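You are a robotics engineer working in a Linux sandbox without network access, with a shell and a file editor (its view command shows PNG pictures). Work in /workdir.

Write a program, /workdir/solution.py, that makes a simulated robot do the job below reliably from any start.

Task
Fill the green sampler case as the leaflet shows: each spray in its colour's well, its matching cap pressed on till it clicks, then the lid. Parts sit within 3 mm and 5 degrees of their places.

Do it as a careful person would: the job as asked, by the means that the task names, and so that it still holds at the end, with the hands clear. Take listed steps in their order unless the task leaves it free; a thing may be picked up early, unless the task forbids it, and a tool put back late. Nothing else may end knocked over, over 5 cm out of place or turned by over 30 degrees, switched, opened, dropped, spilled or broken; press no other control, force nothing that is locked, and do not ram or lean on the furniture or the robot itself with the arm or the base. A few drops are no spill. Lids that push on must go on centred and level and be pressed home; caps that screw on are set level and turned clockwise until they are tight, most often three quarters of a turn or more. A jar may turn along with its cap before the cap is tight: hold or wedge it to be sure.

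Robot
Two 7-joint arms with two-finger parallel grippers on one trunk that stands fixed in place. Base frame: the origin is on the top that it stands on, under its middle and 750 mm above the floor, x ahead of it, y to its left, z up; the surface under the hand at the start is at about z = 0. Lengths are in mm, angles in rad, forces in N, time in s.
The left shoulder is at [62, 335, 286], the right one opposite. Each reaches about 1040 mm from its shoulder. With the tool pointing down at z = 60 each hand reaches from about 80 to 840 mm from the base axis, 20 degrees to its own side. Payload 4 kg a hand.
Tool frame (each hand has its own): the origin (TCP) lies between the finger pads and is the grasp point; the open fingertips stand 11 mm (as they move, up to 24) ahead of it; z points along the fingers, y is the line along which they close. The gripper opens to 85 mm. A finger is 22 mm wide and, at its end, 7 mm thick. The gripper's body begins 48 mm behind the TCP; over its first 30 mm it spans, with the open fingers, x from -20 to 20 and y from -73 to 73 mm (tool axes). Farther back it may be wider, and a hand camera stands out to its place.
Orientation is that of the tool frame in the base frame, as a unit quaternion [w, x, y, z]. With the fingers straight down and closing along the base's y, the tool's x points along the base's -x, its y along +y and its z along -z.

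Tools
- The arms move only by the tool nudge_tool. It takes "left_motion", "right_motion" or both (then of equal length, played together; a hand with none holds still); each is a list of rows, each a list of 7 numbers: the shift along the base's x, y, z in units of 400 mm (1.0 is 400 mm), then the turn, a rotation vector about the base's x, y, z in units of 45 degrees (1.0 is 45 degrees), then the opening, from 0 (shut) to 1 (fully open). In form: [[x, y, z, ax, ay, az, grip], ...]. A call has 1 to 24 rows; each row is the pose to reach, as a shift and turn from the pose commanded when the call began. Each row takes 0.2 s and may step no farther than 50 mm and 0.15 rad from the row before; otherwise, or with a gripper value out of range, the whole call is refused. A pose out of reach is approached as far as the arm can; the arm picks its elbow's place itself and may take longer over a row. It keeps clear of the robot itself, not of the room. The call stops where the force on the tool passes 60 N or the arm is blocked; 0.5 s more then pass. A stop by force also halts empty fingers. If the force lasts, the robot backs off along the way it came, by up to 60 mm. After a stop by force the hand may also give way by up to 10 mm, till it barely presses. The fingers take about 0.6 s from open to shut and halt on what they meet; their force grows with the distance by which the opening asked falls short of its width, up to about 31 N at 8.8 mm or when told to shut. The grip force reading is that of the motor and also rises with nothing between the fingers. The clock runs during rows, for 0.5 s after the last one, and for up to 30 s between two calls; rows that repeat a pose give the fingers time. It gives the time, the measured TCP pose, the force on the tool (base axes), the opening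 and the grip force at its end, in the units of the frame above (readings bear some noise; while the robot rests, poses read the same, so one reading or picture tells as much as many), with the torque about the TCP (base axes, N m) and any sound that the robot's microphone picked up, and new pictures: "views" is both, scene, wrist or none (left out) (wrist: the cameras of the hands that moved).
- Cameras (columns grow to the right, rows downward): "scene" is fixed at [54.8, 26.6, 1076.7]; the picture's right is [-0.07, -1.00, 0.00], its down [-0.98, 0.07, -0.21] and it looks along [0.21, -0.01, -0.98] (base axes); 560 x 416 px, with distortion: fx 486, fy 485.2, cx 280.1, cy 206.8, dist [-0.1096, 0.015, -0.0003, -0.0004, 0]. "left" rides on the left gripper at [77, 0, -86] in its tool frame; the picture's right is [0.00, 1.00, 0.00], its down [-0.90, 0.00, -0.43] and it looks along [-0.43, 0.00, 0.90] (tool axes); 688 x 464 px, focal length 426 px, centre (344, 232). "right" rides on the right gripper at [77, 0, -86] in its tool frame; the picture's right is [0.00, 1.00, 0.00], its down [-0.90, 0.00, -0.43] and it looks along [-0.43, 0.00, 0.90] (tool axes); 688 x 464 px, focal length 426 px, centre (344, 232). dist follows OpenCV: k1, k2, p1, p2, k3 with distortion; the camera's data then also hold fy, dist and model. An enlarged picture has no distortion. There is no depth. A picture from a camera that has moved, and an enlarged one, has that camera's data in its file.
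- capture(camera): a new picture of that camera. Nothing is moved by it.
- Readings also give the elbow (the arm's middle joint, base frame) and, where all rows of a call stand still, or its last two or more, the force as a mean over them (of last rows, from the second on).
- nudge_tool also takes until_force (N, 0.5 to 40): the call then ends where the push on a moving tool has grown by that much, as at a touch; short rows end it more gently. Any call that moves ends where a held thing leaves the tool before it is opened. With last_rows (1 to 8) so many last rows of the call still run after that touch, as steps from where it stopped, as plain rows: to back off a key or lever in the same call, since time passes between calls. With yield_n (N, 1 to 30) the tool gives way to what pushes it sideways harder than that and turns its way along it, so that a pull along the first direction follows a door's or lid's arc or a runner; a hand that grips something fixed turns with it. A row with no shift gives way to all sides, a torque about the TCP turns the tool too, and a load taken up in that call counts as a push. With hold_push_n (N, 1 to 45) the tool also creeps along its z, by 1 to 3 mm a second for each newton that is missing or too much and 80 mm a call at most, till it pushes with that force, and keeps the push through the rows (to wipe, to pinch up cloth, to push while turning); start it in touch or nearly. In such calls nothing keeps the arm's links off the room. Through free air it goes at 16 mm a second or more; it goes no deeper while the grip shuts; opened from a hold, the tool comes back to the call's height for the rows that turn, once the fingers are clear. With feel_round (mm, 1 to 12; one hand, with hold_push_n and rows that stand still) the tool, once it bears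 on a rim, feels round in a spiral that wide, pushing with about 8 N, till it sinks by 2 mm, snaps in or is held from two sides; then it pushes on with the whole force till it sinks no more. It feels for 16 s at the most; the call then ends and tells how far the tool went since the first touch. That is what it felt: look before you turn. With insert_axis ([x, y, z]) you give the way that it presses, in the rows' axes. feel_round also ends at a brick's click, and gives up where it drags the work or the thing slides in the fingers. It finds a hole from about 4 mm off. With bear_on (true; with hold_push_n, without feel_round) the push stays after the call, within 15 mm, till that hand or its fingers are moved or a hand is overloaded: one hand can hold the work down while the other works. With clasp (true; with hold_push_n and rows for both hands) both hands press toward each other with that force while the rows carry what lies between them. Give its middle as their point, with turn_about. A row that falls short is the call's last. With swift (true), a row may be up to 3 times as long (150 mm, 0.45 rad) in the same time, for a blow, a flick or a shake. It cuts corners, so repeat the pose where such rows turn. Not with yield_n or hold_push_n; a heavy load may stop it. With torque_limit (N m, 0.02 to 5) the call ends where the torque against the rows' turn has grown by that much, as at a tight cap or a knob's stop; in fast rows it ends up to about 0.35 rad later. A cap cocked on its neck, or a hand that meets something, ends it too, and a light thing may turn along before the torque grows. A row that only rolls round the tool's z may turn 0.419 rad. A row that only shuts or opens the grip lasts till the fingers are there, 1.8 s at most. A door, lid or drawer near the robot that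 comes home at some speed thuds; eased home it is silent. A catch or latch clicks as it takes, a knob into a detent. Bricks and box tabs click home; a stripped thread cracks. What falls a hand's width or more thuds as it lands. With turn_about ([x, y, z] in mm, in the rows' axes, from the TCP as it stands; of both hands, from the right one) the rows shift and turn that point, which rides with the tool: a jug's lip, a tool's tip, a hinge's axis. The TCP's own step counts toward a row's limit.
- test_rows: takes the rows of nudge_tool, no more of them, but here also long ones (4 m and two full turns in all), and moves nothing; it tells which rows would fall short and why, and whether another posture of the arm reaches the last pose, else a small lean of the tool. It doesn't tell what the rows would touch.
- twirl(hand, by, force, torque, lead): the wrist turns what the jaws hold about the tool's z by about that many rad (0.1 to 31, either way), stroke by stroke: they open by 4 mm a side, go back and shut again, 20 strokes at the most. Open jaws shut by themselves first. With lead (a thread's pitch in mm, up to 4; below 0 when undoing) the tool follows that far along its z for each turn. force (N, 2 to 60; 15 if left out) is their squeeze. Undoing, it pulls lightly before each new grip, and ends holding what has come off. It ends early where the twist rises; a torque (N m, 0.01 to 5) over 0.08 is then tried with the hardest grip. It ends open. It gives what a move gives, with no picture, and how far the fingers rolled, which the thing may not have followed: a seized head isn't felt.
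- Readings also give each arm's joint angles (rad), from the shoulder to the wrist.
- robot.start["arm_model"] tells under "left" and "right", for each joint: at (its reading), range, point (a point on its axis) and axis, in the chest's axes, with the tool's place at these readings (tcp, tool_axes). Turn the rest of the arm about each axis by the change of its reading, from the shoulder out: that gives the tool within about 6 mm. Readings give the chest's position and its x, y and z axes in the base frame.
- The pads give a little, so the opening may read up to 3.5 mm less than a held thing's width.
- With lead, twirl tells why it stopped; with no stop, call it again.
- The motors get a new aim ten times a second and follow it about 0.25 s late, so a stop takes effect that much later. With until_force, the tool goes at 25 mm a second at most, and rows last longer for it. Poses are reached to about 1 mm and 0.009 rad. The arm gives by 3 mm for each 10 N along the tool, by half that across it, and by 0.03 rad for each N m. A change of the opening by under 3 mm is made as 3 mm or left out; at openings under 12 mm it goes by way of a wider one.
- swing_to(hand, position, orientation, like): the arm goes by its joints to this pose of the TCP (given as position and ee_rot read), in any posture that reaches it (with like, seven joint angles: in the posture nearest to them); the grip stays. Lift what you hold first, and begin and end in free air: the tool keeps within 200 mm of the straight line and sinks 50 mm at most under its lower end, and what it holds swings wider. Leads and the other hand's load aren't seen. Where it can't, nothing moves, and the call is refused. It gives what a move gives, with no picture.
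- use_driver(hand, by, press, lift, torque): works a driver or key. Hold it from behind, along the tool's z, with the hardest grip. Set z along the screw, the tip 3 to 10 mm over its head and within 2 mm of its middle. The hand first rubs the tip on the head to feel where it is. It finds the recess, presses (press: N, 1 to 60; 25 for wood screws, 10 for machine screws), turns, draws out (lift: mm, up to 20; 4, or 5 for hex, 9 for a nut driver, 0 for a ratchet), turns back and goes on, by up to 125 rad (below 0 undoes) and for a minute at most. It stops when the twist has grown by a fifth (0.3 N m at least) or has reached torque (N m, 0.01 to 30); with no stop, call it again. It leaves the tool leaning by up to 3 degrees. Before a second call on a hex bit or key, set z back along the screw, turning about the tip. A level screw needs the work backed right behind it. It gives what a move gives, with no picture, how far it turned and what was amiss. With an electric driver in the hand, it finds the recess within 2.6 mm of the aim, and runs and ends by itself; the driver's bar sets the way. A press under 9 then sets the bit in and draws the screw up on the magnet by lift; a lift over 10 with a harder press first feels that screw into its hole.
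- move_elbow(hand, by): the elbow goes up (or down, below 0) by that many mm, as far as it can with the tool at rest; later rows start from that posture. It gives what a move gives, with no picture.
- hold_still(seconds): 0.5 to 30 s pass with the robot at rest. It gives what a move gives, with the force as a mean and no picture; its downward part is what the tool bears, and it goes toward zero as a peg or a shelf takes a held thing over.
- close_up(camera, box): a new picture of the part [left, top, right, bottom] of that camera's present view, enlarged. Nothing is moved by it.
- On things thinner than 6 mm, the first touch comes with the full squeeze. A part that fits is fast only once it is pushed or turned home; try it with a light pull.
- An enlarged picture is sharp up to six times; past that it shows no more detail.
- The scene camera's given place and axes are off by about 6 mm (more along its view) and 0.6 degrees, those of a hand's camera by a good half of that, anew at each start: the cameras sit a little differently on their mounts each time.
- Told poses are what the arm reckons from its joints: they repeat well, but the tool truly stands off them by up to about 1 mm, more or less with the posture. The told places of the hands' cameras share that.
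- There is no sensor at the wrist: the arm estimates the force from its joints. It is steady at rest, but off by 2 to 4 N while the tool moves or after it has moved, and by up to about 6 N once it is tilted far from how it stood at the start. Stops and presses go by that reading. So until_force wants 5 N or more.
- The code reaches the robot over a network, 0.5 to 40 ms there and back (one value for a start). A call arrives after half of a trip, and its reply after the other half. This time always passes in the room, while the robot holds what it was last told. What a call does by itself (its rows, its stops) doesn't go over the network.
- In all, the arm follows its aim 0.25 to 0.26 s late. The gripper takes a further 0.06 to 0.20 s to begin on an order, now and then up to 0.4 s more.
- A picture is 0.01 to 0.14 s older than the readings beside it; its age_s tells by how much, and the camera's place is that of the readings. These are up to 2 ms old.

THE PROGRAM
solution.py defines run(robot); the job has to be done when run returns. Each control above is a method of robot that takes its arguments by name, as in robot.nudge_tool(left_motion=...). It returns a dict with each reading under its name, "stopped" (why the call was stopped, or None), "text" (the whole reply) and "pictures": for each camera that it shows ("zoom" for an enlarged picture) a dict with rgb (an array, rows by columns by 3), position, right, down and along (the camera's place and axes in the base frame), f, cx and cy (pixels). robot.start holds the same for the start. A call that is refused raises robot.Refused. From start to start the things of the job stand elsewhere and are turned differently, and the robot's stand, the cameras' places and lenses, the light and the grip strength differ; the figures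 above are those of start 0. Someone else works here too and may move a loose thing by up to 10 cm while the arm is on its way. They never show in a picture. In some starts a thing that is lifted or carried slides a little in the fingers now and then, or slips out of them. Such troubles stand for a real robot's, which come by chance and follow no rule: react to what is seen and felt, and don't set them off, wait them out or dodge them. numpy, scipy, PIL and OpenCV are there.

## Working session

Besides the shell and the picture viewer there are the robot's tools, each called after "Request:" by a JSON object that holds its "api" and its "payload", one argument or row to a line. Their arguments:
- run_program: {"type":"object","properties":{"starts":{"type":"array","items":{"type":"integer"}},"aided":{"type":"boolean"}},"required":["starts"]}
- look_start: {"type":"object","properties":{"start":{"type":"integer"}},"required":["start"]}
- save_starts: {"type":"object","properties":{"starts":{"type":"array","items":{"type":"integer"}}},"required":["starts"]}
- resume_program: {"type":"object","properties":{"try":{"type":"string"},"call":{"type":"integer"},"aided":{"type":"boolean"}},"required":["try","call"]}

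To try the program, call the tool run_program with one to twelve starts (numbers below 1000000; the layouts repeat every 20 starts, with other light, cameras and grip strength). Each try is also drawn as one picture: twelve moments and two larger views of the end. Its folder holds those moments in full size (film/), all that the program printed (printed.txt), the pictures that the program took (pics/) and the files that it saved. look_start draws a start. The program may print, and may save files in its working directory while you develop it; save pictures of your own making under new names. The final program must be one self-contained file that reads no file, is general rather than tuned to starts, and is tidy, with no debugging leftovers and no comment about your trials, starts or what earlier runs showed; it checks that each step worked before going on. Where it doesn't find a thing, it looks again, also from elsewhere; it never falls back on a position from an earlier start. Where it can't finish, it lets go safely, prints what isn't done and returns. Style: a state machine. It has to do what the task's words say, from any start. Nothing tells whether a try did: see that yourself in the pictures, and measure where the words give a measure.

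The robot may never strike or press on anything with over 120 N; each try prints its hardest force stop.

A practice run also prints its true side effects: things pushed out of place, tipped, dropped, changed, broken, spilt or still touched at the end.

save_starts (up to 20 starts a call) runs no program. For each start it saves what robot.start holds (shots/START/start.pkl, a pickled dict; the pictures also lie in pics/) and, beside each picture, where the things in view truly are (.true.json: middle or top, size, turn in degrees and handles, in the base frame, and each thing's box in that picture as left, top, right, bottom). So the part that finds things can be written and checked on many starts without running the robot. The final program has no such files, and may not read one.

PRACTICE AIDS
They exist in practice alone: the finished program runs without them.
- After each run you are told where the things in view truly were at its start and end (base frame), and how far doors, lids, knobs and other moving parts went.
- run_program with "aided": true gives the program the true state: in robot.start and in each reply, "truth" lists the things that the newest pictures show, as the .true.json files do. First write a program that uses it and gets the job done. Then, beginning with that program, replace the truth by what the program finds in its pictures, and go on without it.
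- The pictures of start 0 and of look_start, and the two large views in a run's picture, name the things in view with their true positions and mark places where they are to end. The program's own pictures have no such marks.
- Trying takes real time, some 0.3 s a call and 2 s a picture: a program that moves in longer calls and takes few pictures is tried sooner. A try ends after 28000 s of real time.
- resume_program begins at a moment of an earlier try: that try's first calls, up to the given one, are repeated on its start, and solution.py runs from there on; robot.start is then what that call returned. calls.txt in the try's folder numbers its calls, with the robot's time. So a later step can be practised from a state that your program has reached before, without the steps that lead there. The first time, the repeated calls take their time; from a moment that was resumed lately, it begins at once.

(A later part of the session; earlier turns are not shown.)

```bash
cd /workdir && ls && wc -l src/* && cat build.sh && cat src/a_base.py src/b_parts.py
```

```text
__pycache__
build.sh
core.py
data.py
dbg.py
ed.py
fake.py
kin0.py
lib0.py
mont.py
my
pics
runs
shots
solution.py
src
start0
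t_ba.py
t_box.py
t_cal.py
t_cal2.py
t_col.py
t_dims.py
t_dims2.py
t_dims3.py
t_find.py
t_fing.py
t_hand.py
t_joint.py
t_kin.py
t_leaf.py
t_lid.py
t_ov.py
t_plan.py
t_rings.py
t_room.py
t_sp.py
t_tint.py
t_trav.py
t_why.py
tf.sh
x_1.py
x_2.py
x_3.py
x_4.py
x_5.py
x_6.py
x_7.py
x_8.py
x_9.py
x_debug.py
x_meas.py
x_note.py
x_survey.py
  105 src/a_base.py
  101 src/b_parts.py
  254 src/c_fit.py
   54 src/d_see.py
  338 src/d_things.py
  362 src/e_arm.py
   67 src/f_scene.py
  164 src/g_steps.py
   88 src/h_plan.py
  279 src/i_job.py
 1812 total
#!/bin/sh
# ./build.sh            -> solution.py with debugging;  ./build.sh final -> clean;  ./build.sh FOLDER CALL -> resume
cd /workdir; cat src/[a-z]_*.py > core.py
if [ "$1" = final ]; then cp core.py solution.py; else cat core.py x_debug.py > solution.py; fi
if [ -n "$2" ]; then printf 'def run(robot): restore(robot,"%s",%s).run(State.CHOOSE)\n' "$1" "$2" >> solution.py; fi
python3 -m py_compile core.py solution.py
"""Fills the sampler case: insert, five sprays, five caps, lid.

Lengths are in mm. A pose is a 4 x 4 matrix. The hand cameras are calibrated on
their own fingers; every part is measured by fitting its edges to the pictures.
"""
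import collections
import contextlib
import copy
import enum
import itertools

import cv2
import numpy as np
from scipy.spatial.transform import Rotation

# --------------------------------------------------------------------------- geometry

X, Y, Z = np.eye(3)
inv = np.linalg.inv
norm = np.linalg.norm


def unit(v):
    return v / np.maximum(norm(v, axis=-1, keepdims=True), 1e-9)


def pose(rotation=np.eye(3), position=(0, 0, 0)):
    result = np.eye(4)
    result[:3, :3], result[:3, 3] = rotation, position
    return result


def shift(x=0.0, y=0.0, z=0.0):
    return pose(position=(x, y, z))


def turn(axis, degrees):
    return pose(Rotation.from_rotvec(np.radians(degrees) * np.asarray(axis, float)).as_matrix())


def twist(six):
    return pose(Rotation.from_rotvec(six[3:]).as_matrix(), six[:3])


def apply(frame, points):
    return np.asarray(points, float) @ frame[:3, :3].T + frame[:3, 3]


def rotvec(rotation):
    return Rotation.from_matrix(rotation).as_rotvec()


def untwist(frame):
    return np.r_[frame[:3, 3], rotvec(frame[:3, :3])]


def nudged(frame, six):
    """A frame shifted along and turned about its parent's axes, the turn being about its own origin."""
    return pose(Rotation.from_rotvec(six[3:]).as_matrix() @ frame[:3, :3], frame[:3, 3] + six[:3])


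def difference(start, end):
    """The nudge that leads from one frame to another."""
    return np.r_[end[:3, 3] - start[:3, 3], rotvec(end[:3, :3] @ start[:3, :3].T)]


def adjoint(frame):
    """Turns a twist given in a frame into the same twist in its parent."""
    rotation = frame[:3, :3]
    return np.block([[rotation, np.cross(frame[:3, 3], rotation.T).T], [np.zeros((3, 3)), rotation]])


def moved(frame, by):
    return shift(*by) @ frame


def heading(frame):
    """The direction of a frame's x axis about the vertical, in degrees."""
    return np.degrees(np.arctan2(frame[1, 0], frame[0, 0]))


def level(position, yaw):
    return shift(*position) @ turn(Z, yaw)


def along(position, axis, hint=Z):
    """A frame with its z along the axis and its x as near to the hint as can be."""
    z = unit(np.asarray(axis, float))
    if abs(z @ hint) > 0.99:
        hint = X if abs(z[0]) < 0.7 else Y
    y = unit(np.cross(z, hint))
    return pose(np.c_[np.cross(y, z), y, z], position)


def angle(a, b):
    return np.degrees(np.arccos(np.clip(unit(a) @ unit(b), -1, 1)))


def spins(step=15):
    return [turn(Z, yaw) for yaw in range(0, 360, step)]


def grid(*ranges):
    return np.array(list(itertools.product(*ranges)), float)


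# --------------------------------------------------------------------------- the hand and solids

NOMINAL_MOUNT = shift(77.0, 0.0, -85.6) @ turn(Y, -25.48) @ turn(Z, 90)
DOWN = turn(Y, 180)
OPEN = 85.0

COLOURS = ("yellow", "pink", "purple", "blue", "orange")


def fingertip(gap):
    """How far the fingertips stand ahead of the TCP."""
    return 11.4 + 54.0 * (np.sqrt(1 - ((gap / 2 - 5.1) / 57.15) ** 2) - 0.755)


def hand_hulls(gap):
    """Corner points of the convex pieces of both fingers, in the tool frame."""
    tip, y = fingertip(gap), gap / 2
    pad = [(x, y + t, z) for t in (0, 7) for x, z in
           ((11, tip - 38), (11, tip - 3), (10, tip - 1), (8, tip), (-8, tip), (-10, tip - 1), (-11, tip - 3), (-11, tip - 38))]
    back = [(x, y + t, tip + z) for x in (-7.5, 7.5) for t, z in ((7, -5), (11, -5), (14, -12), (15, -42), (0, -42))]
    links = [(x, b, c) for x in (-16, 16) for b, c in
             ((y + 1, tip - 42), (y + 27, tip - 42), (66 + gap / 11, -70), (66 + gap / 11, -92), (6, -92))]
    return [np.array(piece, float) * (1, s, 1) for piece in (pad, back, links) for s in (1, -1)]


def hand_balls(gap):
    """The hand as balls (x, y, z, radius) in the tool frame; fine ones at the fingertips."""
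    tip, y = fingertip(gap), gap / 2
    rim = [(x, tip - 1) for x in (-7, -3.5, 0, 3.5, 7)] + [(x, tip - z) for x in (-10, 10) for z in (1, 4, 7, 11, 15, 20, 25, 31, 37)]
    balls = [(x, y + t, z, 1.0) for x, z in rim for t in (1, 3.5, 6)]
    balls += [(x, y + 4, tip - z, 4.0) for x in (-4, 4) for z in (6, 14, 22, 30)]
    balls += [(x, y + 10, tip - z, 4.0) for x in (-4, 4) for z in (10, 16, 22, 28, 34)]
    for s in np.linspace(0, 1, 5):
        balls += [(x, (y + 18) * (1 - s) + (57 + gap / 11) * s, (tip - 49) * (1 - s) - 78 * s, 9.0) for x in (-7, 7)]
        balls += [(x, (y + 8) * (1 - s) + 14 * s, (tip - 46) * (1 - s) - 78 * s, 8.0) for x in (-12, 12)]
    balls += [(0, 14, -68, 20), (0, 28, -90, 22), (-42, 8, -101, 16), (-42, 8, -116, 16), (86, 6, -104, 19),
              (55, 0, -120, 10), (66, 28, -158, 21), (66, 0, -158, 21)]
    balls = np.array(balls, float)
    wrist = [(0, 0, -z, 41) for z in (122, 150, 180, 210, 240)] + [(0, 0, -z, 52) for z in (275, 310)]
    return np.vstack([balls, balls * (1, -1, 1, 1), wrist])


class Solid:
    """A box or a cylinder about the middle of a frame, for keeping clear of."""

    def __init__(self, frame, size, round_=False):
        self.frame, self.half, self.round = frame, np.asarray(size, float) / 2, round_

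    def distance(self, points):
        local = np.abs((points - self.frame[:3, 3]) @ self.frame[:3, :3])
        if self.round:
            over = np.stack([np.hypot(local[..., 0], local[..., 1]), local[..., 2]], -1) - self.half[1:]
        else:
            over = local - self.half
        return norm(np.maximum(over, 0), axis=-1) + np.minimum(over.max(-1), 0)

    def blocks(self, points, eye):
        """Which of the points it hides from the eye."""
        start, end = apply(inv(self.frame), points), apply(inv(self.frame), eye)
        crossings = np.array([(s * self.half - start) / (end - start + 1e-9) for s in (-1, 1)])
        enters, leaves = crossings.min(0).max(-1), crossings.max(0).min(-1)
        return (enters < leaves) & (leaves > 0) & (enters < 1)

    def corners(self):
        if self.round:
            ring = np.linspace(0, 2 * np.pi, 24, endpoint=False)
            local = np.array([(np.cos(a), np.sin(a), z) for a in ring for z in (-1, 1)])
        else:
            local = grid((-1, 1), (-1, 1), (-1, 1))
        return apply(self.frame, local * self.half)

    def balls(self):
        radius = min(self.half.min(), 8.0)
        spans = [np.linspace(radius - h, h - radius, 1 + int(np.ceil(2 * (h - radius) / 12))) for h in self.half]
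        points = apply(self.frame, grid(*spans))
        return np.c_[points, np.full(len(points), radius)]


def clearance(balls, frames, solids):
    """For each frame, the least distance of the balls, given in that frame, from the solids."""
    frames = np.reshape(frames, (-1, 4, 4))
    points = balls[:, :3] @ frames[:, :3, :3].transpose(0, 2, 1) + frames[:, None, :3, 3]
    least = np.full(len(frames), 60.0)
    middle = balls[:, :3].mean(0)
    spread = norm(balls[:, :3] - middle, axis=1).max() + balls[:, 3].max()
    centres = frames[:, :3, :3] @ middle + frames[:, :3, 3]
    for solid in solids:
        near = solid.distance(centres) - spread < least
        if near.any():
            least[near] = np.minimum(least[near], (solid.distance(points[near]) - balls[:, 3]).min(1))
    return least


TABLE = Solid(shift(0, 0, -100), (4000, 4000, 200))
FIXTURES = [Solid(shift(830, 0, 500), (200, 4000, 2000)),       # the wall behind the table
            Solid(shift(0, 0, 550), (90, 90, 1100), True),      # the trunk
            Solid(shift(0, 0, 115), (200, 70, 60)),
            Solid(shift(60, 330, 170), (98, 98, 340), True),    # the bases of the arms
            Solid(shift(60, -330, 170), (98, 98, 340), True)]
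```

```bash
cd /workdir && cat src/c_fit.py src/d_see.py
```

```text
# --------------------------------------------------------------------------- pictures and edge fitting

# What marks an edge or a probe: one of the five colours (0 to 4), or one of these.
GREEN, GOLD, WOOD, LIGHT, ANY = range(5, 10)
HUES = ((54, 12, 0.5), (340, 22, 0.24), (272, 24, 0.28), (224, 18, 0.38), (18, 11, 0.55))  # middle, reach, saturation


def ramp(value, low, high):
    return np.clip((value - low) / (high - low), 0, 1)


def tints(rgb):
    """For each pixel, how much it has of each mark from the first colour to LIGHT."""
    hue, saturation, value = np.moveaxis(cv2.cvtColor(np.float32(rgb / 255), cv2.COLOR_RGB2HSV), -1, 0)

    def within(middle, reach, least):
        off = np.abs((hue - middle + 180) % 360 - 180)
        return ramp(off, reach + 2, reach - 2) * ramp(saturation, least - 0.07, least + 0.07) * ramp(value, 0.04, 0.1)

    red, green, blue = np.moveaxis(rgb, -1, 0)
    greenness = (green - np.maximum(red, 0.9 * blue)) / (green + red + 20)
    return np.stack([within(*colour) for colour in HUES] + [
        ramp(greenness + 0.08 * ramp(value, 0.3, 0.0), 0.01, 0.05) * ramp(value, 0.6, 0.45), within(37, 8, 0.55),
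        ramp((red - blue) / (red + 20), 0.1, 0.45), value], -1)


def told_camera(picture):
    u, _, vt = np.linalg.svd(np.c_[picture["right"], picture["down"], picture["along"]])
    return pose(u @ vt, picture["position"])


class View:
    """A picture with its calibrated camera and the pixels that the hand hides."""

    def __init__(self, picture, told_mount, mount):
        self.tool = told_camera(picture) @ inv(told_mount)
        self.remount(mount)
        self.rgb = np.asarray(picture["rgb"], np.float32)
        self.size = np.array(self.rgb.shape[1::-1])
        self.f = picture["f"]
        self.centre = np.array([picture["cx"], picture["cy"]]) - 0.5
        self.hidden, self.blockers = np.zeros(self.rgb.shape[:2], np.uint8), []
        self.tints = tints(cv2.GaussianBlur(self.rgb, (0, 0), 0.8))

    def remount(self, mount):
        self.mount, self.camera = mount, self.tool @ mount

    @property
    def eye(self):
        return self.camera[:3, 3]

    def from_tool(self):
        """The same picture, seen in the frame of the tool."""
        view = copy.copy(self)
        view.camera, view.blockers = self.mount, []
        return view

    def local(self, points):
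        return (np.asarray(points, float) - self.eye) @ self.camera[:3, :3]

    def project(self, points):
        local = self.local(points)
        return self.f * local[..., :2] / np.maximum(local[..., 2:], 5.0) + self.centre

    def ray(self, pixels):
        flat = (np.asarray(pixels, float) - self.centre) / self.f
        return unit(np.concatenate([flat, np.ones_like(flat[..., :1])], -1) @ self.camera[:3, :3].T)

    def at_height(self, pixels, z):
        ray = self.ray(pixels)
        return self.eye + ray * (z - self.eye[2]) / np.minimum(ray[..., 2:], -0.02)

    def pixel_size(self, point):
        return max(self.local(point)[2], 5.0) / self.f

    def shows(self, pixels, border=2):
        inside = np.all((pixels >= border) & (pixels <= self.size - 1 - border), -1)
        index = np.clip(np.round(pixels), 0, self.size - 1).astype(int)
        return inside & (self.hidden[index[..., 1], index[..., 0]] == 0)

    def reaches(self, points):
        """Which of the points no solid hides."""
        return ~np.any([np.zeros(points.shape[:-1], bool)] + [solid.blocks(points, self.eye) for solid in self.blockers], 0)

    def read(self, image, pixels):
        index = np.clip(np.round(pixels), 0, self.size - 1).astype(int)
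        return image[index[..., 1], index[..., 0]]

    def outline(self, points):
        """The pixels that the hull of these points covers."""
        mask = np.zeros_like(self.hidden)
        pixels = np.clip(self.project(points), -2e4, 2e4).astype(np.float32)
        cv2.fillConvexPoly(mask, np.round(cv2.convexHull(pixels)).astype(np.int32), 1)
        return mask

    def steep(self, degrees=42):
        """The same picture without the parts that look across the table, where things hide each other."""
        view = copy.copy(self)
        pixels = np.stack(np.meshgrid(*map(np.arange, self.size)), -1)
        view.hidden = self.hidden | (self.ray(pixels)[..., 2] > -np.cos(np.radians(degrees)))
        return view

    def without(self, solids):
        """The same picture with all that these solids cover hidden as well."""
        view = copy.copy(self)
        for solid in solids:
            view.hidden = view.hidden | self.outline(solid.corners())
        return view

    def among(self, solids):
        """The same picture with solids that hide what lies behind them."""
        view = copy.copy(self)
        view.blockers = self.blockers + list(solids)
        return view


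def segment(start, end, side, mark, spacing=2.0):
    """Samples of a straight edge: point, tangent, a way to the edge's marked side, mark."""
    start, end = np.asarray(start, float), np.asarray(end, float)
    count = max(2, int(norm(end - start) / spacing))
    points = start + (np.arange(count)[:, None] + 0.5) / count * (end - start)
    return np.c_[points, np.tile(np.r_[unit(end - start), side, mark], (count, 1))]


def rectangle(middle, half_x, half_y, outward, mark, trim=1.5, spacing=2.0):
    middle = np.asarray(middle, float)
    sides = [(X, half_x, Y, half_y), (Y, half_y, X, half_x)]
    return np.vstack([segment(middle + s * a * u - (b - trim) * v, middle + s * a * u + (b - trim) * v,
                              outward * s * u, mark, spacing) for u, a, v, b in sides for s in (1, -1)])


def profiles(view, pixels, normals, offsets):
    """The colours across each edge, averaged a little along it."""
    tangents = normals[:, ::-1] * (1, -1)
    line = pixels[:, None] + offsets[None, :, None] * normals[:, None]
    return np.mean([cv2.remap(view.rgb, (line + s * tangents[:, None]).astype(np.float32), None,
                              cv2.INTER_LINEAR, borderMode=cv2.BORDER_REPLICATE) for s in (-1.5, 0, 1.5)], 0)


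def find_edges(view, pixels, normals, marks, reach):
    """For each sample, how far along its normal the edge lies, and how strong it is."""
    step, pad = 0.5, 6
    count = int(np.ceil(reach / step)) + 1
    offsets = step * np.arange(-count - pad, count + pad + 1)
    rgb = cv2.GaussianBlur(profiles(view, pixels, normals, offsets), (7, 1), 1.2)

    def rise(values, over):
        return values[:, pad + over:len(offsets) - pad + over] - values[:, pad - over:-pad - over]

    grey = rgb.mean(2)
    tinted = np.take_along_axis(tints(rgb), np.minimum(marks, LIGHT)[:, None, None], 2)[..., 0]
    score = norm(rise(rgb, 2), axis=2) / 1.7
    score = np.where(marks[:, None] < LIGHT, score * ramp(rise(tinted, pad), 0.1, 0.5), score)
    score = np.where(marks[:, None] == LIGHT, rise(grey, 2), score) / (grey.mean(1, keepdims=True) + 25)
    offsets = offsets[pad:-pad]
    left, middle, right = score[:, :-2], score[:, 1:-1], score[:, 2:]
    peaks = middle * ((middle >= left) & (middle > right))
    best = np.argmax(peaks * np.exp(-0.7 * (offsets[1:-1] / reach) ** 2), 1)
    rows = np.arange(len(best))
    a, b, c = left[rows, best], middle[rows, best], right[rows, best]
    fine = np.clip(0.5 * (a - c) / np.minimum(a - 2 * b + c, -1e-6), -0.5, 0.5)
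    return offsets[1:-1][best] + step * fine, peaks[rows, best]


def match(shape, frame, view, reach):
    """Offsets (mm) from the shape's edges to those in the picture, and how a nudge of it changes them."""
    edges = shape(apply(inv(frame), view.eye))
    points = apply(frame, edges[:, :3])
    pixels = view.project(points)
    tangents = view.project(apply(frame, edges[:, :3] + 0.1 * edges[:, 3:6])) - pixels
    normals = unit(tangents[:, ::-1] * (1, -1))
    side = view.project(apply(frame, edges[:, :3] + 0.1 * edges[:, 6:9])) - pixels
    normals *= np.where((normals * side).sum(1) < 0, -1, 1)[:, None]
    local = view.local(points)
    scale = np.maximum(local[:, 2], 5.0) / view.f
    seen = view.shows(pixels + 2 * normals) & view.shows(pixels - 2 * normals) & (local[:, 2] > 20)
    seen &= (norm(tangents, axis=1) * scale > 0.02) & view.reaches(points)
    if not seen.any():
        return np.zeros((0, 9))
    edges, pixels, normals, local, scale = (a[seen] for a in (edges, pixels, normals, local, scale))
    offset, strength = find_edges(view, pixels, normals, edges[:, 9].astype(int), max(reach / np.median(scale), 2.0))
    push = np.c_[normals, -(normals * local[:, :2]).sum(1) / local[:, 2]] @ view.camera[:3, :3].T
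    weight = np.clip((strength - 0.02) / 0.06, 0, 1)
    return np.c_[push, np.cross(edges[:, :3] @ frame[:3, :3].T, push), offset * scale, weight, scale]


def settle(jacobian, data, reach, spread, away):
    """The robust least-squares step for matched edges, and the share of them that it explains."""
    offset, weight, scale = data[:, 6:9].T
    stiffness = np.diag(1 / np.asarray(spread) ** 2)
    noise = np.maximum(reach / 6, 0.4 * scale)
    step = np.zeros(len(spread))
    for widen in (4, 2, 1.5, 1, 1):
        rest = (offset - jacobian @ step) / (widen * noise)
        weighted = jacobian.T * weight / (1 + rest ** 2) ** 2 / noise ** 2 * min(1.0, 60 / len(data))
        step = np.linalg.solve(weighted @ jacobian + stiffness, weighted @ offset - stiffness @ away)
    close = np.abs(offset - jacobian @ step) < np.maximum(0.3, 1.2 * scale)
    return step, float(np.mean(close & (weight > 0.3)))


def fit(shape, frame, views, slack, reaches):
    """Moves a shape onto its edges in the views.

    slack says how far it may be off (mm along and degrees about the views' axes), reaches how
    far the edges are sought in each round. Returns the pose, the share of the visible
    edge that was found, and the number of samples that were visible.
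    """
    start, share, count = frame, 0.0, 0
    for reach in reaches:
        data = np.vstack([match(shape, frame, view, reach) for view in views])
        if len(data) < 8:
            return frame, 0.0, len(data)
        step, share = settle(data[:, :6], data, reach, np.r_[slack[:3], np.radians(slack[3:])], difference(start, frame))
        frame, count = nudged(frame, step), len(data)
    return frame, share, count


def probe(probes, frames, views):
    """For each frame, how well probes (point, normal, mark, weight) agree with the views.

    It is the share of the positive probes that show their mark, less that of the negative ones.
    """
    marks, weights = probes[:, 6].astype(int), probes[:, 7]
    turned = frames[:, :3, :3].transpose(0, 2, 1)
    points, normals = probes[:, :3] @ turned + frames[:, None, :3, 3], probes[:, 3:6] @ turned
    found, seen = np.zeros((2,) + points.shape[:2])
    for view in views:
        pixels = view.project(points)
        facing = (normals * unit(view.eye - points)).sum(-1) >= 0.3 * norm(probes[:, 3:6], axis=1)
        shown = view.shows(pixels) & facing & view.reaches(points)
        index = np.clip(np.round(pixels), 0, view.size - 1).astype(int)
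        found += shown * view.tints[index[..., 1], index[..., 0], marks]
        seen += shown
    plus, minus = np.maximum(weights, 0), np.maximum(-weights, 0)
    doubt = 0.1 * plus.sum()
    return found @ plus / (seen @ plus + doubt) - (found @ minus + doubt / 2) / (seen @ minus + doubt)


def peaks(frames, scores, apart, count):
    """The best frames that lie apart from each other."""
    chosen = []
    while len(chosen) < count and len(scores) and scores.max() > 0:
        best = frames[np.argmax(scores)]
        chosen.append(best)
        scores = np.where(norm(frames[:, :3, 3] - best[:3, 3], axis=1) < apart, 0, scores)
    return chosen


def arranged(places, attitudes):
    """All frames with one of the places and one of the attitudes."""
    frames = np.tile(np.array(attitudes), (len(places), 1, 1, 1))
    frames[..., :3, 3] += np.reshape(places, (-1, 1, 3))
    return frames.reshape(-1, 4, 4)

# --------------------------------------------------------------------------- the cameras on their fingers


def finger_edges(_eye):
    """The edges of the two open pads, in the tool frame."""
    return np.vstack([edge for s in (1, -1) for edge in (
        segment((-10.4, s * 42.6, -12), (-10.4, s * 42.6, 6), -X, LIGHT, 1),
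        segment((-7, s * 42.6, 11.7), (7, s * 42.6, 11.7), Z, LIGHT, 1),
        segment((10.45, s * 43.2, 9.8), (10.45, s * 49, 9.8), Z, ANY, 0.7),
        segment((11.45, s * 44.15, -25), (11.45, s * 44.15, 6), s * Y, LIGHT, 1),
        segment((11.45, s * 49.24, -25), (11.45, s * 49.24, -2), -s * Y, LIGHT, 1),
        segment((11.45, s * 44.8, -25.65), (11.45, s * 49, -25.65), Z, ANY, 0.5))])


def camera_mount(views):
    """Where a camera truly sits on its hand, from pictures with open fingers; None if unsure."""
    views = [view.from_tool() for view in views]
    for view in views:
        view.hidden = np.zeros_like(view.hidden)
    grey = cv2.GaussianBlur(np.mean([np.log(view.rgb.mean(2) + 20) for view in views], 0), (0, 0), 2.0)
    edges = finger_edges(None)
    edges = edges[edges[:, 9] == LIGHT][::3]
    view, best = views[0], np.zeros(3)
    for spread, step in ((np.array([9, 9, 24]), 1.5), (np.array([2, 2, 3]), 0.5)):
        shifts = best + grid(*(np.arange(-s, s + 0.1, step) for s in spread))
        tried = edges[:, :3] + (shifts @ view.mount[:3, :3].T)[:, None]
        bright, dark = (view.read(grey, view.project(tried + s * edges[:, 6:9])) for s in (1.2, -1.2))
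        best = shifts[np.argmax(np.clip(bright - dark, -0.3, 0.3).mean(1))]
    seen, share, _ = fit(finger_edges, shift(*(view.mount[:3, :3] @ best)), views, (9, 9, 9, 0.5, 0.5, 0.5),
                         (1.5, 1, 0.6, 0.6))
    return inv(seen) @ view.mount if share > 0.7 else None



def sharpen_mount(views, board):
    """A better camera place, from the fingers and the board's rim together."""
    first, frame = views[0].mount, board.frame
    bare = [view.from_tool() for view in views]
    spread = np.r_[3, 3, 3, np.radians((0.5, 0.5, 0.5)), 5, 5, 0.5, np.radians((0.03, 0.03, 1))]
    for reach in (4, 3, 2, 1.5, 1, 1):
        data, jacobian = [], []
        for view, close in zip(views, bare):
            close.camera, close.hidden = view.mount, np.zeros_like(view.hidden)
            fingers, wood = match(finger_edges, np.eye(4), close, 0.6), match(board.edges, frame, view, reach)
            data += [fingers, wood]
            jacobian += [np.c_[-fingers[:, :6], np.zeros((len(fingers), 6))],
                         np.c_[-wood[:, :6] @ adjoint(moved(view.tool, -frame[:3, 3])), wood[:, :6]]]
        away = np.r_[untwist(views[0].mount @ inv(first)), difference(board.frame, frame)]
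        step, _ = settle(np.vstack(jacobian), np.vstack(data), reach, spread, away)
        mount, frame = twist(step[:6]) @ views[0].mount, nudged(frame, step[6:])
        for view in views:
            view.remount(mount)
    return views[0].mount
```

```bash
cd /workdir && cat src/d_things.py
```

```text
# --------------------------------------------------------------------------- the things of the job


def probes_at(points, mark, weight, normals=(0, 0, 0)):
    points = np.reshape(points, (-1, 3))
    return np.c_[points, np.broadcast_to(normals, points.shape), np.tile((mark, weight), (len(points), 1))]


def circle(count):
    turns = np.arange(count) * 2 * np.pi / count
    return np.c_[np.cos(turns), np.sin(turns), np.zeros(count)]


def box_outline(size, eye):
    """The edges of a box that stand against the background."""
    half, edges = size / 2, []
    for i, j, k in ((0, 1, 2), (1, 2, 0), (2, 0, 1)):
        for a, b in grid((-1, 1), (-1, 1)):
            if (a * eye[j] > half[j]) != (b * eye[k] > half[k]):
                middle, run = half * (a * np.eye(3)[j] + b * np.eye(3)[k]), (half[i] - 1.5) * np.eye(3)[i]
                edges.append(segment(middle - run, middle + run, -unit(middle), GREEN, 3.0))
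    return np.vstack(edges)


def flanks(radius, low, high, eye, mark):
    """The two lines along which a cylinder about z stands against the background."""
    bearing, spread = np.arctan2(eye[1], eye[0]), np.arccos(min(1.0, radius / max(norm(eye[:2]), 1e-6)))
    outs = [np.array([np.cos(a), np.sin(a), 0]) for a in (bearing - spread, bearing + spread)]
    edges = np.vstack([segment(radius * out + low * Z, radius * out + high * Z, -out, mark, 0.8) for out in outs])
    return edges if spread > 0.9 else edges[:0]


def arc(radius, z, eye, side, mark, *faces):
    """The part of a circle about z where each face (radial, axial, least cosine) turns to the eye."""
    outs = circle(int(7 * radius))
    points = radius * outs + z * Z
    sight, keep = unit(eye - points), np.ones(len(outs), bool)
    for radial, axial, least in faces:
        keep &= (unit(radial * outs + axial * Z) * sight).sum(1) > least
    return np.c_[points, np.cross(Z, outs), side[0] * outs + side[1] * Z, np.full(len(outs), mark)][keep]


def rim(radius, z, eye, mark, face, other):
    """The part of the corner between two faces of a round thing that stands against the background."""
    side = -unit(np.add(face, other))
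    return np.vstack([arc(radius, z, eye, side, mark, (*a, 0.0), (-b[0], -b[1], 0.0))
                      for a, b in ((face, other), (other, face))])


class Thing:
    """Something on the table: its looks, its bulk and where it was last seen.

    The frame is at its middle. Coarse probes find it; its edges then give the exact pose.
    """

    name, size, round = "", np.zeros(3), False
    mark, step, yaws = GREEN, 8.0, range(0, 180, 9)
    slack, reaches, restarts, enough = (6, 6, 1, 1, 1, 4), (8, 5, 3, 2, 1), (), 0.9
    held_reaches = (4, 2.5, 1.5, 1, 0.6, 0.4)
    oriented = True  # whether it is known which end is which

    def __init__(self):
        self.frame, self.seen = shift(330, 0, 0), False

    @property
    def place(self):
        return self.frame[:3, 3]

    def solid(self, frame=None):
        return Solid(self.frame if frame is None else frame, self.size, self.round)

    def solids(self):
        return [self.solid()]

    def lies(self):
        return abs(self.frame[2, 2]) < 0.7

    def aspects(self):
        """Its frames that differ only by symmetry; the x of a round thing that lies points up."""
        if not self.round:
            return [self.frame]
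        return [along(self.place, self.frame[:3, 2])] if self.lies() else [self.frame @ spin for spin in spins()]

    def attitudes(self):
        """The ways in which it can be set down on a floor at z = 0."""
        ways = [shift(z=self.size[2] / 2)] + [shift(z=self.size[0] / 2) @ turn(Y, -90)] * self.round
        return [spin @ way for way in ways for spin in spins(30)]

    def held_edges(self, eye, _gap):
        return self.edges(eye)

    def in_hand(self, grip, view, gap):
        """Its pose between the pads, where it may have slid or swivelled; None if it is not seen."""
        slides = grid(np.arange(-12, 13, 3), (0,), np.arange(-12, 13, 3), (0,), (0, -0.25, 0.25), (0,))
        best = None, 0.6
        for slide in slides[np.argsort(norm(slides * (1, 1, 1, 1, 25, 1), axis=1))]:
            frame, share, seen = fit(lambda eye: self.held_edges(eye, gap), nudged(grip, slide), [view],
                                     (4, 0.4, 4, 0.4, 5, 0.6), self.held_reaches)
            if share > best[1] and seen > 30:
                best = frame, share
            if best[1] > 0.85:
                break
        return best[0]

    def spots(self, views, z):
        """The places at a height that show this thing's mark in some view."""
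        found = [view.at_height(np.argwhere((view.tints[..., self.mark] > 0.5) & (view.hidden == 0))[::2, ::-1], z)
                 for view in views]
        cells = np.unique(np.round(np.vstack(found)[:, :2] / self.step), axis=0) * self.step
        cells = cells[np.all((cells > (30, -430)) & (cells < (730, 620)), 1)]
        return np.c_[cells, np.zeros(len(cells))]

    def resting(self, views, board, attitudes, height):
        """Frames in these attitudes, that high over the board or the table, where the views suggest."""
        places = []
        for floor in (0, Board.TOP):
            spots = self.spots(views, floor + height)
            places.append(spots[board.floor(spots, (-3, 3)[floor > 0]) == floor] + (floor + height) * Z)
        return arranged(np.vstack(places), attitudes)

    def guesses(self, views, board):
        """Families of frames to try, each with the merit that one of them has to reach."""
        return [(self.resting(views, board, [turn(Z, yaw) for yaw in self.yaws], self.size[2] / 2), self.enough)]

    def refine(self, frame, views, slack=None):
        """The pose near this one that suits the views best, and how well it does."""
        slack = slack or self.slack
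        first = fit(self.edges, frame, views, slack, self.reaches)
        again = [fit(self.edges, first[0] @ shift(*by), views, slack, self.reaches[2:]) for by in self.restarts]
        frame, share, seen = max([first] + again, key=lambda result: result[1])
        return frame, (share + probe(self.probes, frame[None], views)[0]) * (seen >= 25)

    def find(self, views, board):
        """The pose that suits the views best and how well it does; or None and 0."""
        nudges = grid(*[np.linspace(-self.step, self.step, 5)] * 2, (0,))
        best = None, 0.0
        for frames, enough in self.guesses(views, board):
            scores = [probe(self.probes, frames[i:i + 2000], views) for i in range(0, len(frames), 2000)]
            for guess in peaks(frames, np.concatenate([[]] + scores), self.size.min(), 2):
                near = arranged(nudges + guess[:3, 3], [turn(Z, a * self.yaws.step) @ pose(guess[:3, :3])
                                                        for a in np.linspace(-0.6, 0.6, 5)])
                frame, merit = self.refine(near[np.argmax(probe(self.probes, near, views))], views)
                if merit > max(best[1], enough):
                    best = frame, merit
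        return best


class Board(Thing):
    """The grey board with its wooden rim; x runs from its left end to its right."""

    TOP = 9.0
    name, size, yaws = "board", np.array([680.0, 265.0, TOP]), range(-102, -77, 2)
    slack = (6, 6, 0.3, 0.05, 0.05, 1)
    probes = np.vstack([probes_at(rectangle(4.5 * Z, 336 - inset, 128.5 - inset, 1, ANY, 12, 40)[:, :3], WOOD, weight)
                        for inset, weight in ((0, 1), (10, -0.5))])

    def guesses(self, views, board):
        places = grid(np.arange(220, 400, 6), np.arange(-70, 140, 7), (4.5,))
        return [(arranged(places, [turn(Z, yaw) for yaw in self.yaws]), 0.8)]

    def edges(self, _eye):
        return rectangle(4.5 * Z, 332, 124.5, 1, WOOD, spacing=6)

    def rings(self):
        """The middles of the wooden rings that the sprays stand in."""
        return apply(self.frame, grid(-108.2 - 48 * np.arange(5), (-57.4,), (10.5,)))

    def solids(self):
        return [self.solid()] + [Solid(shift(*ring), (28, 28, 12), True) for ring in self.rings()]

    def floor(self, points, margin=0.0):
        """The height of what lies under these points."""
        local = np.abs(apply(inv(self.frame), points)[..., :2])
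        return self.TOP * np.all(local <= self.size[:2] / 2 + margin, -1)


class Leaflet(Thing):
    """The sheet that leans back on its stand; the frame is at the middle of its foot, x to the back."""

    SHEET = turn(Y, 27)
    name, size, yaws, step = "leaflet", np.array([12.0, 420.0, 297.0]), range(-12, 13, 3), 10.0
    slack = (8, 8, 0.3, 0.1, 0.5, 2)
    probes = np.vstack([probes_at(apply(turn(Y, 27), grid((0,), ys, zs)), GREEN, weight) for ys, zs, weight in (
        ((-185, -130, -70), (58, 80), 1), ((-35, 20, 85), (55, 90), 1), ((120, 185), (65, 78), 1),
        ((-185, -130, -70), (38, 101), -1), ((-205, -53, 101, 206), (60, 80), -1), ((-150, -50, 50, 150), (8, -12), -1))])

    def guesses(self, views, board):
        places = grid(np.arange(400, 600, 6), np.arange(-180, 200, 8), (0,))
        return [(arranged(places, [turn(Z, yaw) for yaw in self.yaws]), 1.0)]

    def edges(self, _eye):
        up = self.SHEET[:3, 2]
        return np.vstack([segment(-208 * Y, 208 * Y, up, LIGHT, 6)] + [
            segment(210 * s * Y, 210 * s * Y + 200 * up, -s * Y, ANY, 6) for s in (1, -1)])

    def solid(self, frame=None):
        return Solid(self.frame @ self.SHEET @ shift(4, 0, 148.5), self.size + (0, 8, 4))

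    def solids(self):
        return [self.solid()] + [Solid(self.frame @ shift(x, 0, z / 2), (2 * (195 - x), 428, z))
                                 for x, z in ((115, 75), (135, 150), (160, 240))]


class Case(Thing):
    name, size = "case", np.array([178.0, 50.0, 32.0])
    slack, restarts = (6, 6, 1, 0.1, 0.2, 4), ((4, 0), (-4, 0), (0, 3), (0, -3))
    probes = np.vstack([probes_at(grid((-82, -40, 0, 40, 82), (-18, 18), (-14, 16)), GREEN, 1),
                        probes_at(grid((-80, -30, 30, 80), (-33, 33), (-16, 16)), GREEN, -1),
                        probes_at(grid((-97, 97), (-15, 15), (-16, 16)), GREEN, -1)])

    def edges(self, eye):
        return box_outline(self.size, eye)



class Lid(Thing):
    name, size, enough = "lid", np.array([178.0, 50.0, 70.0]), 1.15
    slack, restarts = (6, 6, 2, 4, 4, 4), ((7.5, 0), (-7.5, 0), (15, 0), (-15, 0), (0, 7), (0, -7))
    probes = np.vstack([probes_at(grid((-70, -35, 0, 35, 70), (-9, 9), (35,)), GREEN, 1),
                        probes_at(grid((-82, -50, 50, 82), (-18, 18), (-33,)), GREEN, 1),
                        probes_at(grid((-80, -30, 30, 80), (-33, 33), (-35, 35)), GREEN, -1),
                        probes_at(grid((-97, 97), (-15, 15), (-35, 35)), GREEN, -1)])

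    def top_edges(self, _eye):
        """Both sides of the gold line."""
        return np.vstack([rectangle(35 * Z, 81.35 + 0.7 * s, 18 + 0.7 * s, -s, LIGHT, 2.5) for s in (1, -1)])

    def edges(self, eye):
        return np.vstack([box_outline(self.size, eye), self.top_edges(eye)])

    def held_edges(self, eye, gap):
        """It gets a little narrower in a grip."""
        return self.edges(eye) * np.r_[1, (gap + 0.3) / self.size[1], np.ones(8)]


class Insert(Thing):
    """The foam block; x runs from the yellow well to the orange one."""

    PITCH, WELL_FLOOR = 32.0, -3.0
    name, size, mark, step, yaws = "insert", np.array([170.8, 42.8, 46.0]), 2, 4.0, range(0, 360, 6)
    slack, reaches, enough = (4, 4, 2, 5, 5, 3), (5, 4, 3, 2, 1, 1), 0.7
    probes = np.vstack([probes_at(grid((32 * (i - 2) - 6, 32 * (i - 2) + 6), (-15, 15), (23,)), i, 1) for i in range(5)])

    def guesses(self, views, board):
        spots = self.spots(views, 54) + 31 * Z
        return [(arranged(spots, [turn(Z, yaw) @ shift(y=15) for yaw in self.yaws]), self.enough)]

    def edges(self, _eye):
        return np.vstack([rectangle((self.PITCH * (i - 2), y, 23), 11.03, 3.72, -1, i, 1.2, 1.5)
                          for i in range(5) for y in (15.13, -15.13)])

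    def held_edges(self, eye, gap):
        """The whole block gets narrower in a grip."""
        return self.edges(eye) * np.r_[1, (gap + 0.2) / self.size[1], np.ones(8)]

    def seat(self, mark):
        """The pose of a spray in its well."""
        return self.frame @ shift(self.PITCH * (mark - 2), 0, self.WELL_FLOOR + 35)


class Spray(Thing):
    """z runs from its foot to its head."""

    BANDS = ((-20.0, -3.4), (8.0, 15.0))
    size, round, step, yaws = np.array([16.0, 16.0, 70.0]), True, 3.0, range(0, 360, 10)
    slack, reaches = (3, 3, 0.5, 0.5, 0.5, 4), (2, 1.5, 1, 0.6)

    def __init__(self, mark):
        super().__init__()
        self.mark, self.name = mark, f"{COLOURS[mark]} spray"
        outs = circle(10)
        self.probes = np.vstack(
            [probes_at(8 * outs + z * Z, mark, weight, outs) for z, weight in ((-15, 1), (-8, 1), (11.5, 1), (2.3, -1))]
            + [probes_at(5.8 * outs + 22 * Z, GOLD, 0.5, outs), probes_at(35 * Z, mark, -4),
               probes_at(12 * outs - 8 * Z, mark, -0.3)])

    def guesses(self, views, board):
        standing = arranged(self.spots(views, Board.TOP + 25) + (Board.TOP + 35) * Z, [np.eye(4)])
        lying = self.resting(views, board, [turn(Z, yaw) @ turn(Y, 90) @ shift(z=12) for yaw in self.yaws], 8)
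        ringed = arranged(board.rings() + 29 * Z, [np.eye(4)])
        return [(ringed, 0.55), (standing, self.enough), (lying, 1.05)]

    def edges(self, eye):
        side = (1, 0, 0.25)
        edges = [flanks(5.85, 18, 25.5, eye, GOLD), flanks(5, 27, 33.5, eye, ANY), rim(5, 34.2, eye, ANY, (1, 0), (1, 1)),
                 rim(4.2, 35, eye, ANY, (1, 1), (0, 1)), arc(5.85, 17, eye, (0, 1), GOLD, side)]
        for low, high in self.BANDS:
            edges += [flanks(8, low + 0.5, high - 0.5, eye, self.mark), arc(8, low, eye, (0, 1), self.mark, side),
                      arc(8, high, eye, (0, -1), self.mark, side)]
        return np.vstack(edges)

    def solids(self):
        return [Solid(self.frame @ shift(z=-9), (16, 16, 52), True), Solid(self.frame @ shift(z=26), (11.7, 11.7, 18), True)]

    def crown(self):
        """The pose of its cap when that is on."""
        return self.frame @ shift(z=28)


class Cap(Thing):
    """z runs from its open end to its closed one."""

    size, round, step, yaws = np.array([17.0, 17.0, 22.0]), True, 2.5, range(0, 180, 15)
    slack, reaches, enough = (3, 3, 0.3, 0.3, 0.3, 10), (3, 2, 1.5, 1, 0.6), 0.75
    held_reaches, oriented = (1.5, 1, 0.6, 0.4, 0.3), False

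    def __init__(self, mark):
        super().__init__()
        self.mark, self.name = mark, f"{COLOURS[mark]} cap"
        outs = circle(6)
        self.probes = np.vstack([probes_at(r * outs + z * s * Z, mark, weight) for s in (1, -1)
                                 for r, z, weight in ((6.5, 9, 1), (11.5, 7, -1), (5, 14, -1))])

    def guesses(self, views, board):
        lying = self.resting(views, board, [turn(Z, yaw) @ turn(Y, 90) for yaw in self.yaws], 8.5)
        return [(lying, self.enough), (self.resting(views, board, [np.eye(4)], 11), self.enough)]

    def edges(self, eye):
        return np.vstack([flanks(8.5, -10.5, 9.5, eye, self.mark), rim(8.5, -11, eye, self.mark, (0, -1), (1, 0)),
                          rim(8.5, 10, eye, self.mark, (1, 0), (1, 1)), rim(7.5, 11, eye, self.mark, (1, 1), (0, 1))])

    def held_edges(self, eye, _gap):
        """The pads hide its flanks and shade its colour; its rim and its chamfer still show."""
        side = (1, 0, 0.25)
        return np.vstack([arc(8.5, -11, eye, (0, 1), ANY, side), arc(8.5, 10, eye, (0, 1), ANY, side),
                          arc(7.5, 11, eye, (0, 1), ANY, (0, 1, 0.0)), arc(7.5, 11, eye, (0, 1), ANY, (1, 1, 0.2), (0, -1, 0.0))])

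    def bore_edges(self, eye):
        return arc(6.15, -11, eye, (1, 0), ANY, (0, -1, 0.1))

    def orient(self, view):
        """Turns its frame the right way round, by whether the end that the view shows has a bore."""
        facing = self.frame if self.frame[:3, 2] @ (view.eye - self.place) < 0 else self.frame @ turn(X, 180)
        facing, away = (fit(self.edges, frame, [view], self.slack, (1, 0.6, 0.4))[0] for frame in (facing, facing @ turn(X, 180)))
        _, bore, _ = fit(self.bore_edges, facing, [view], (0.2, 0.2, 0.2, 0.1, 0.1, 0.1), (0.6, 0.4))
        self.frame, self.oriented = facing if bore > 0.6 else away, True
```

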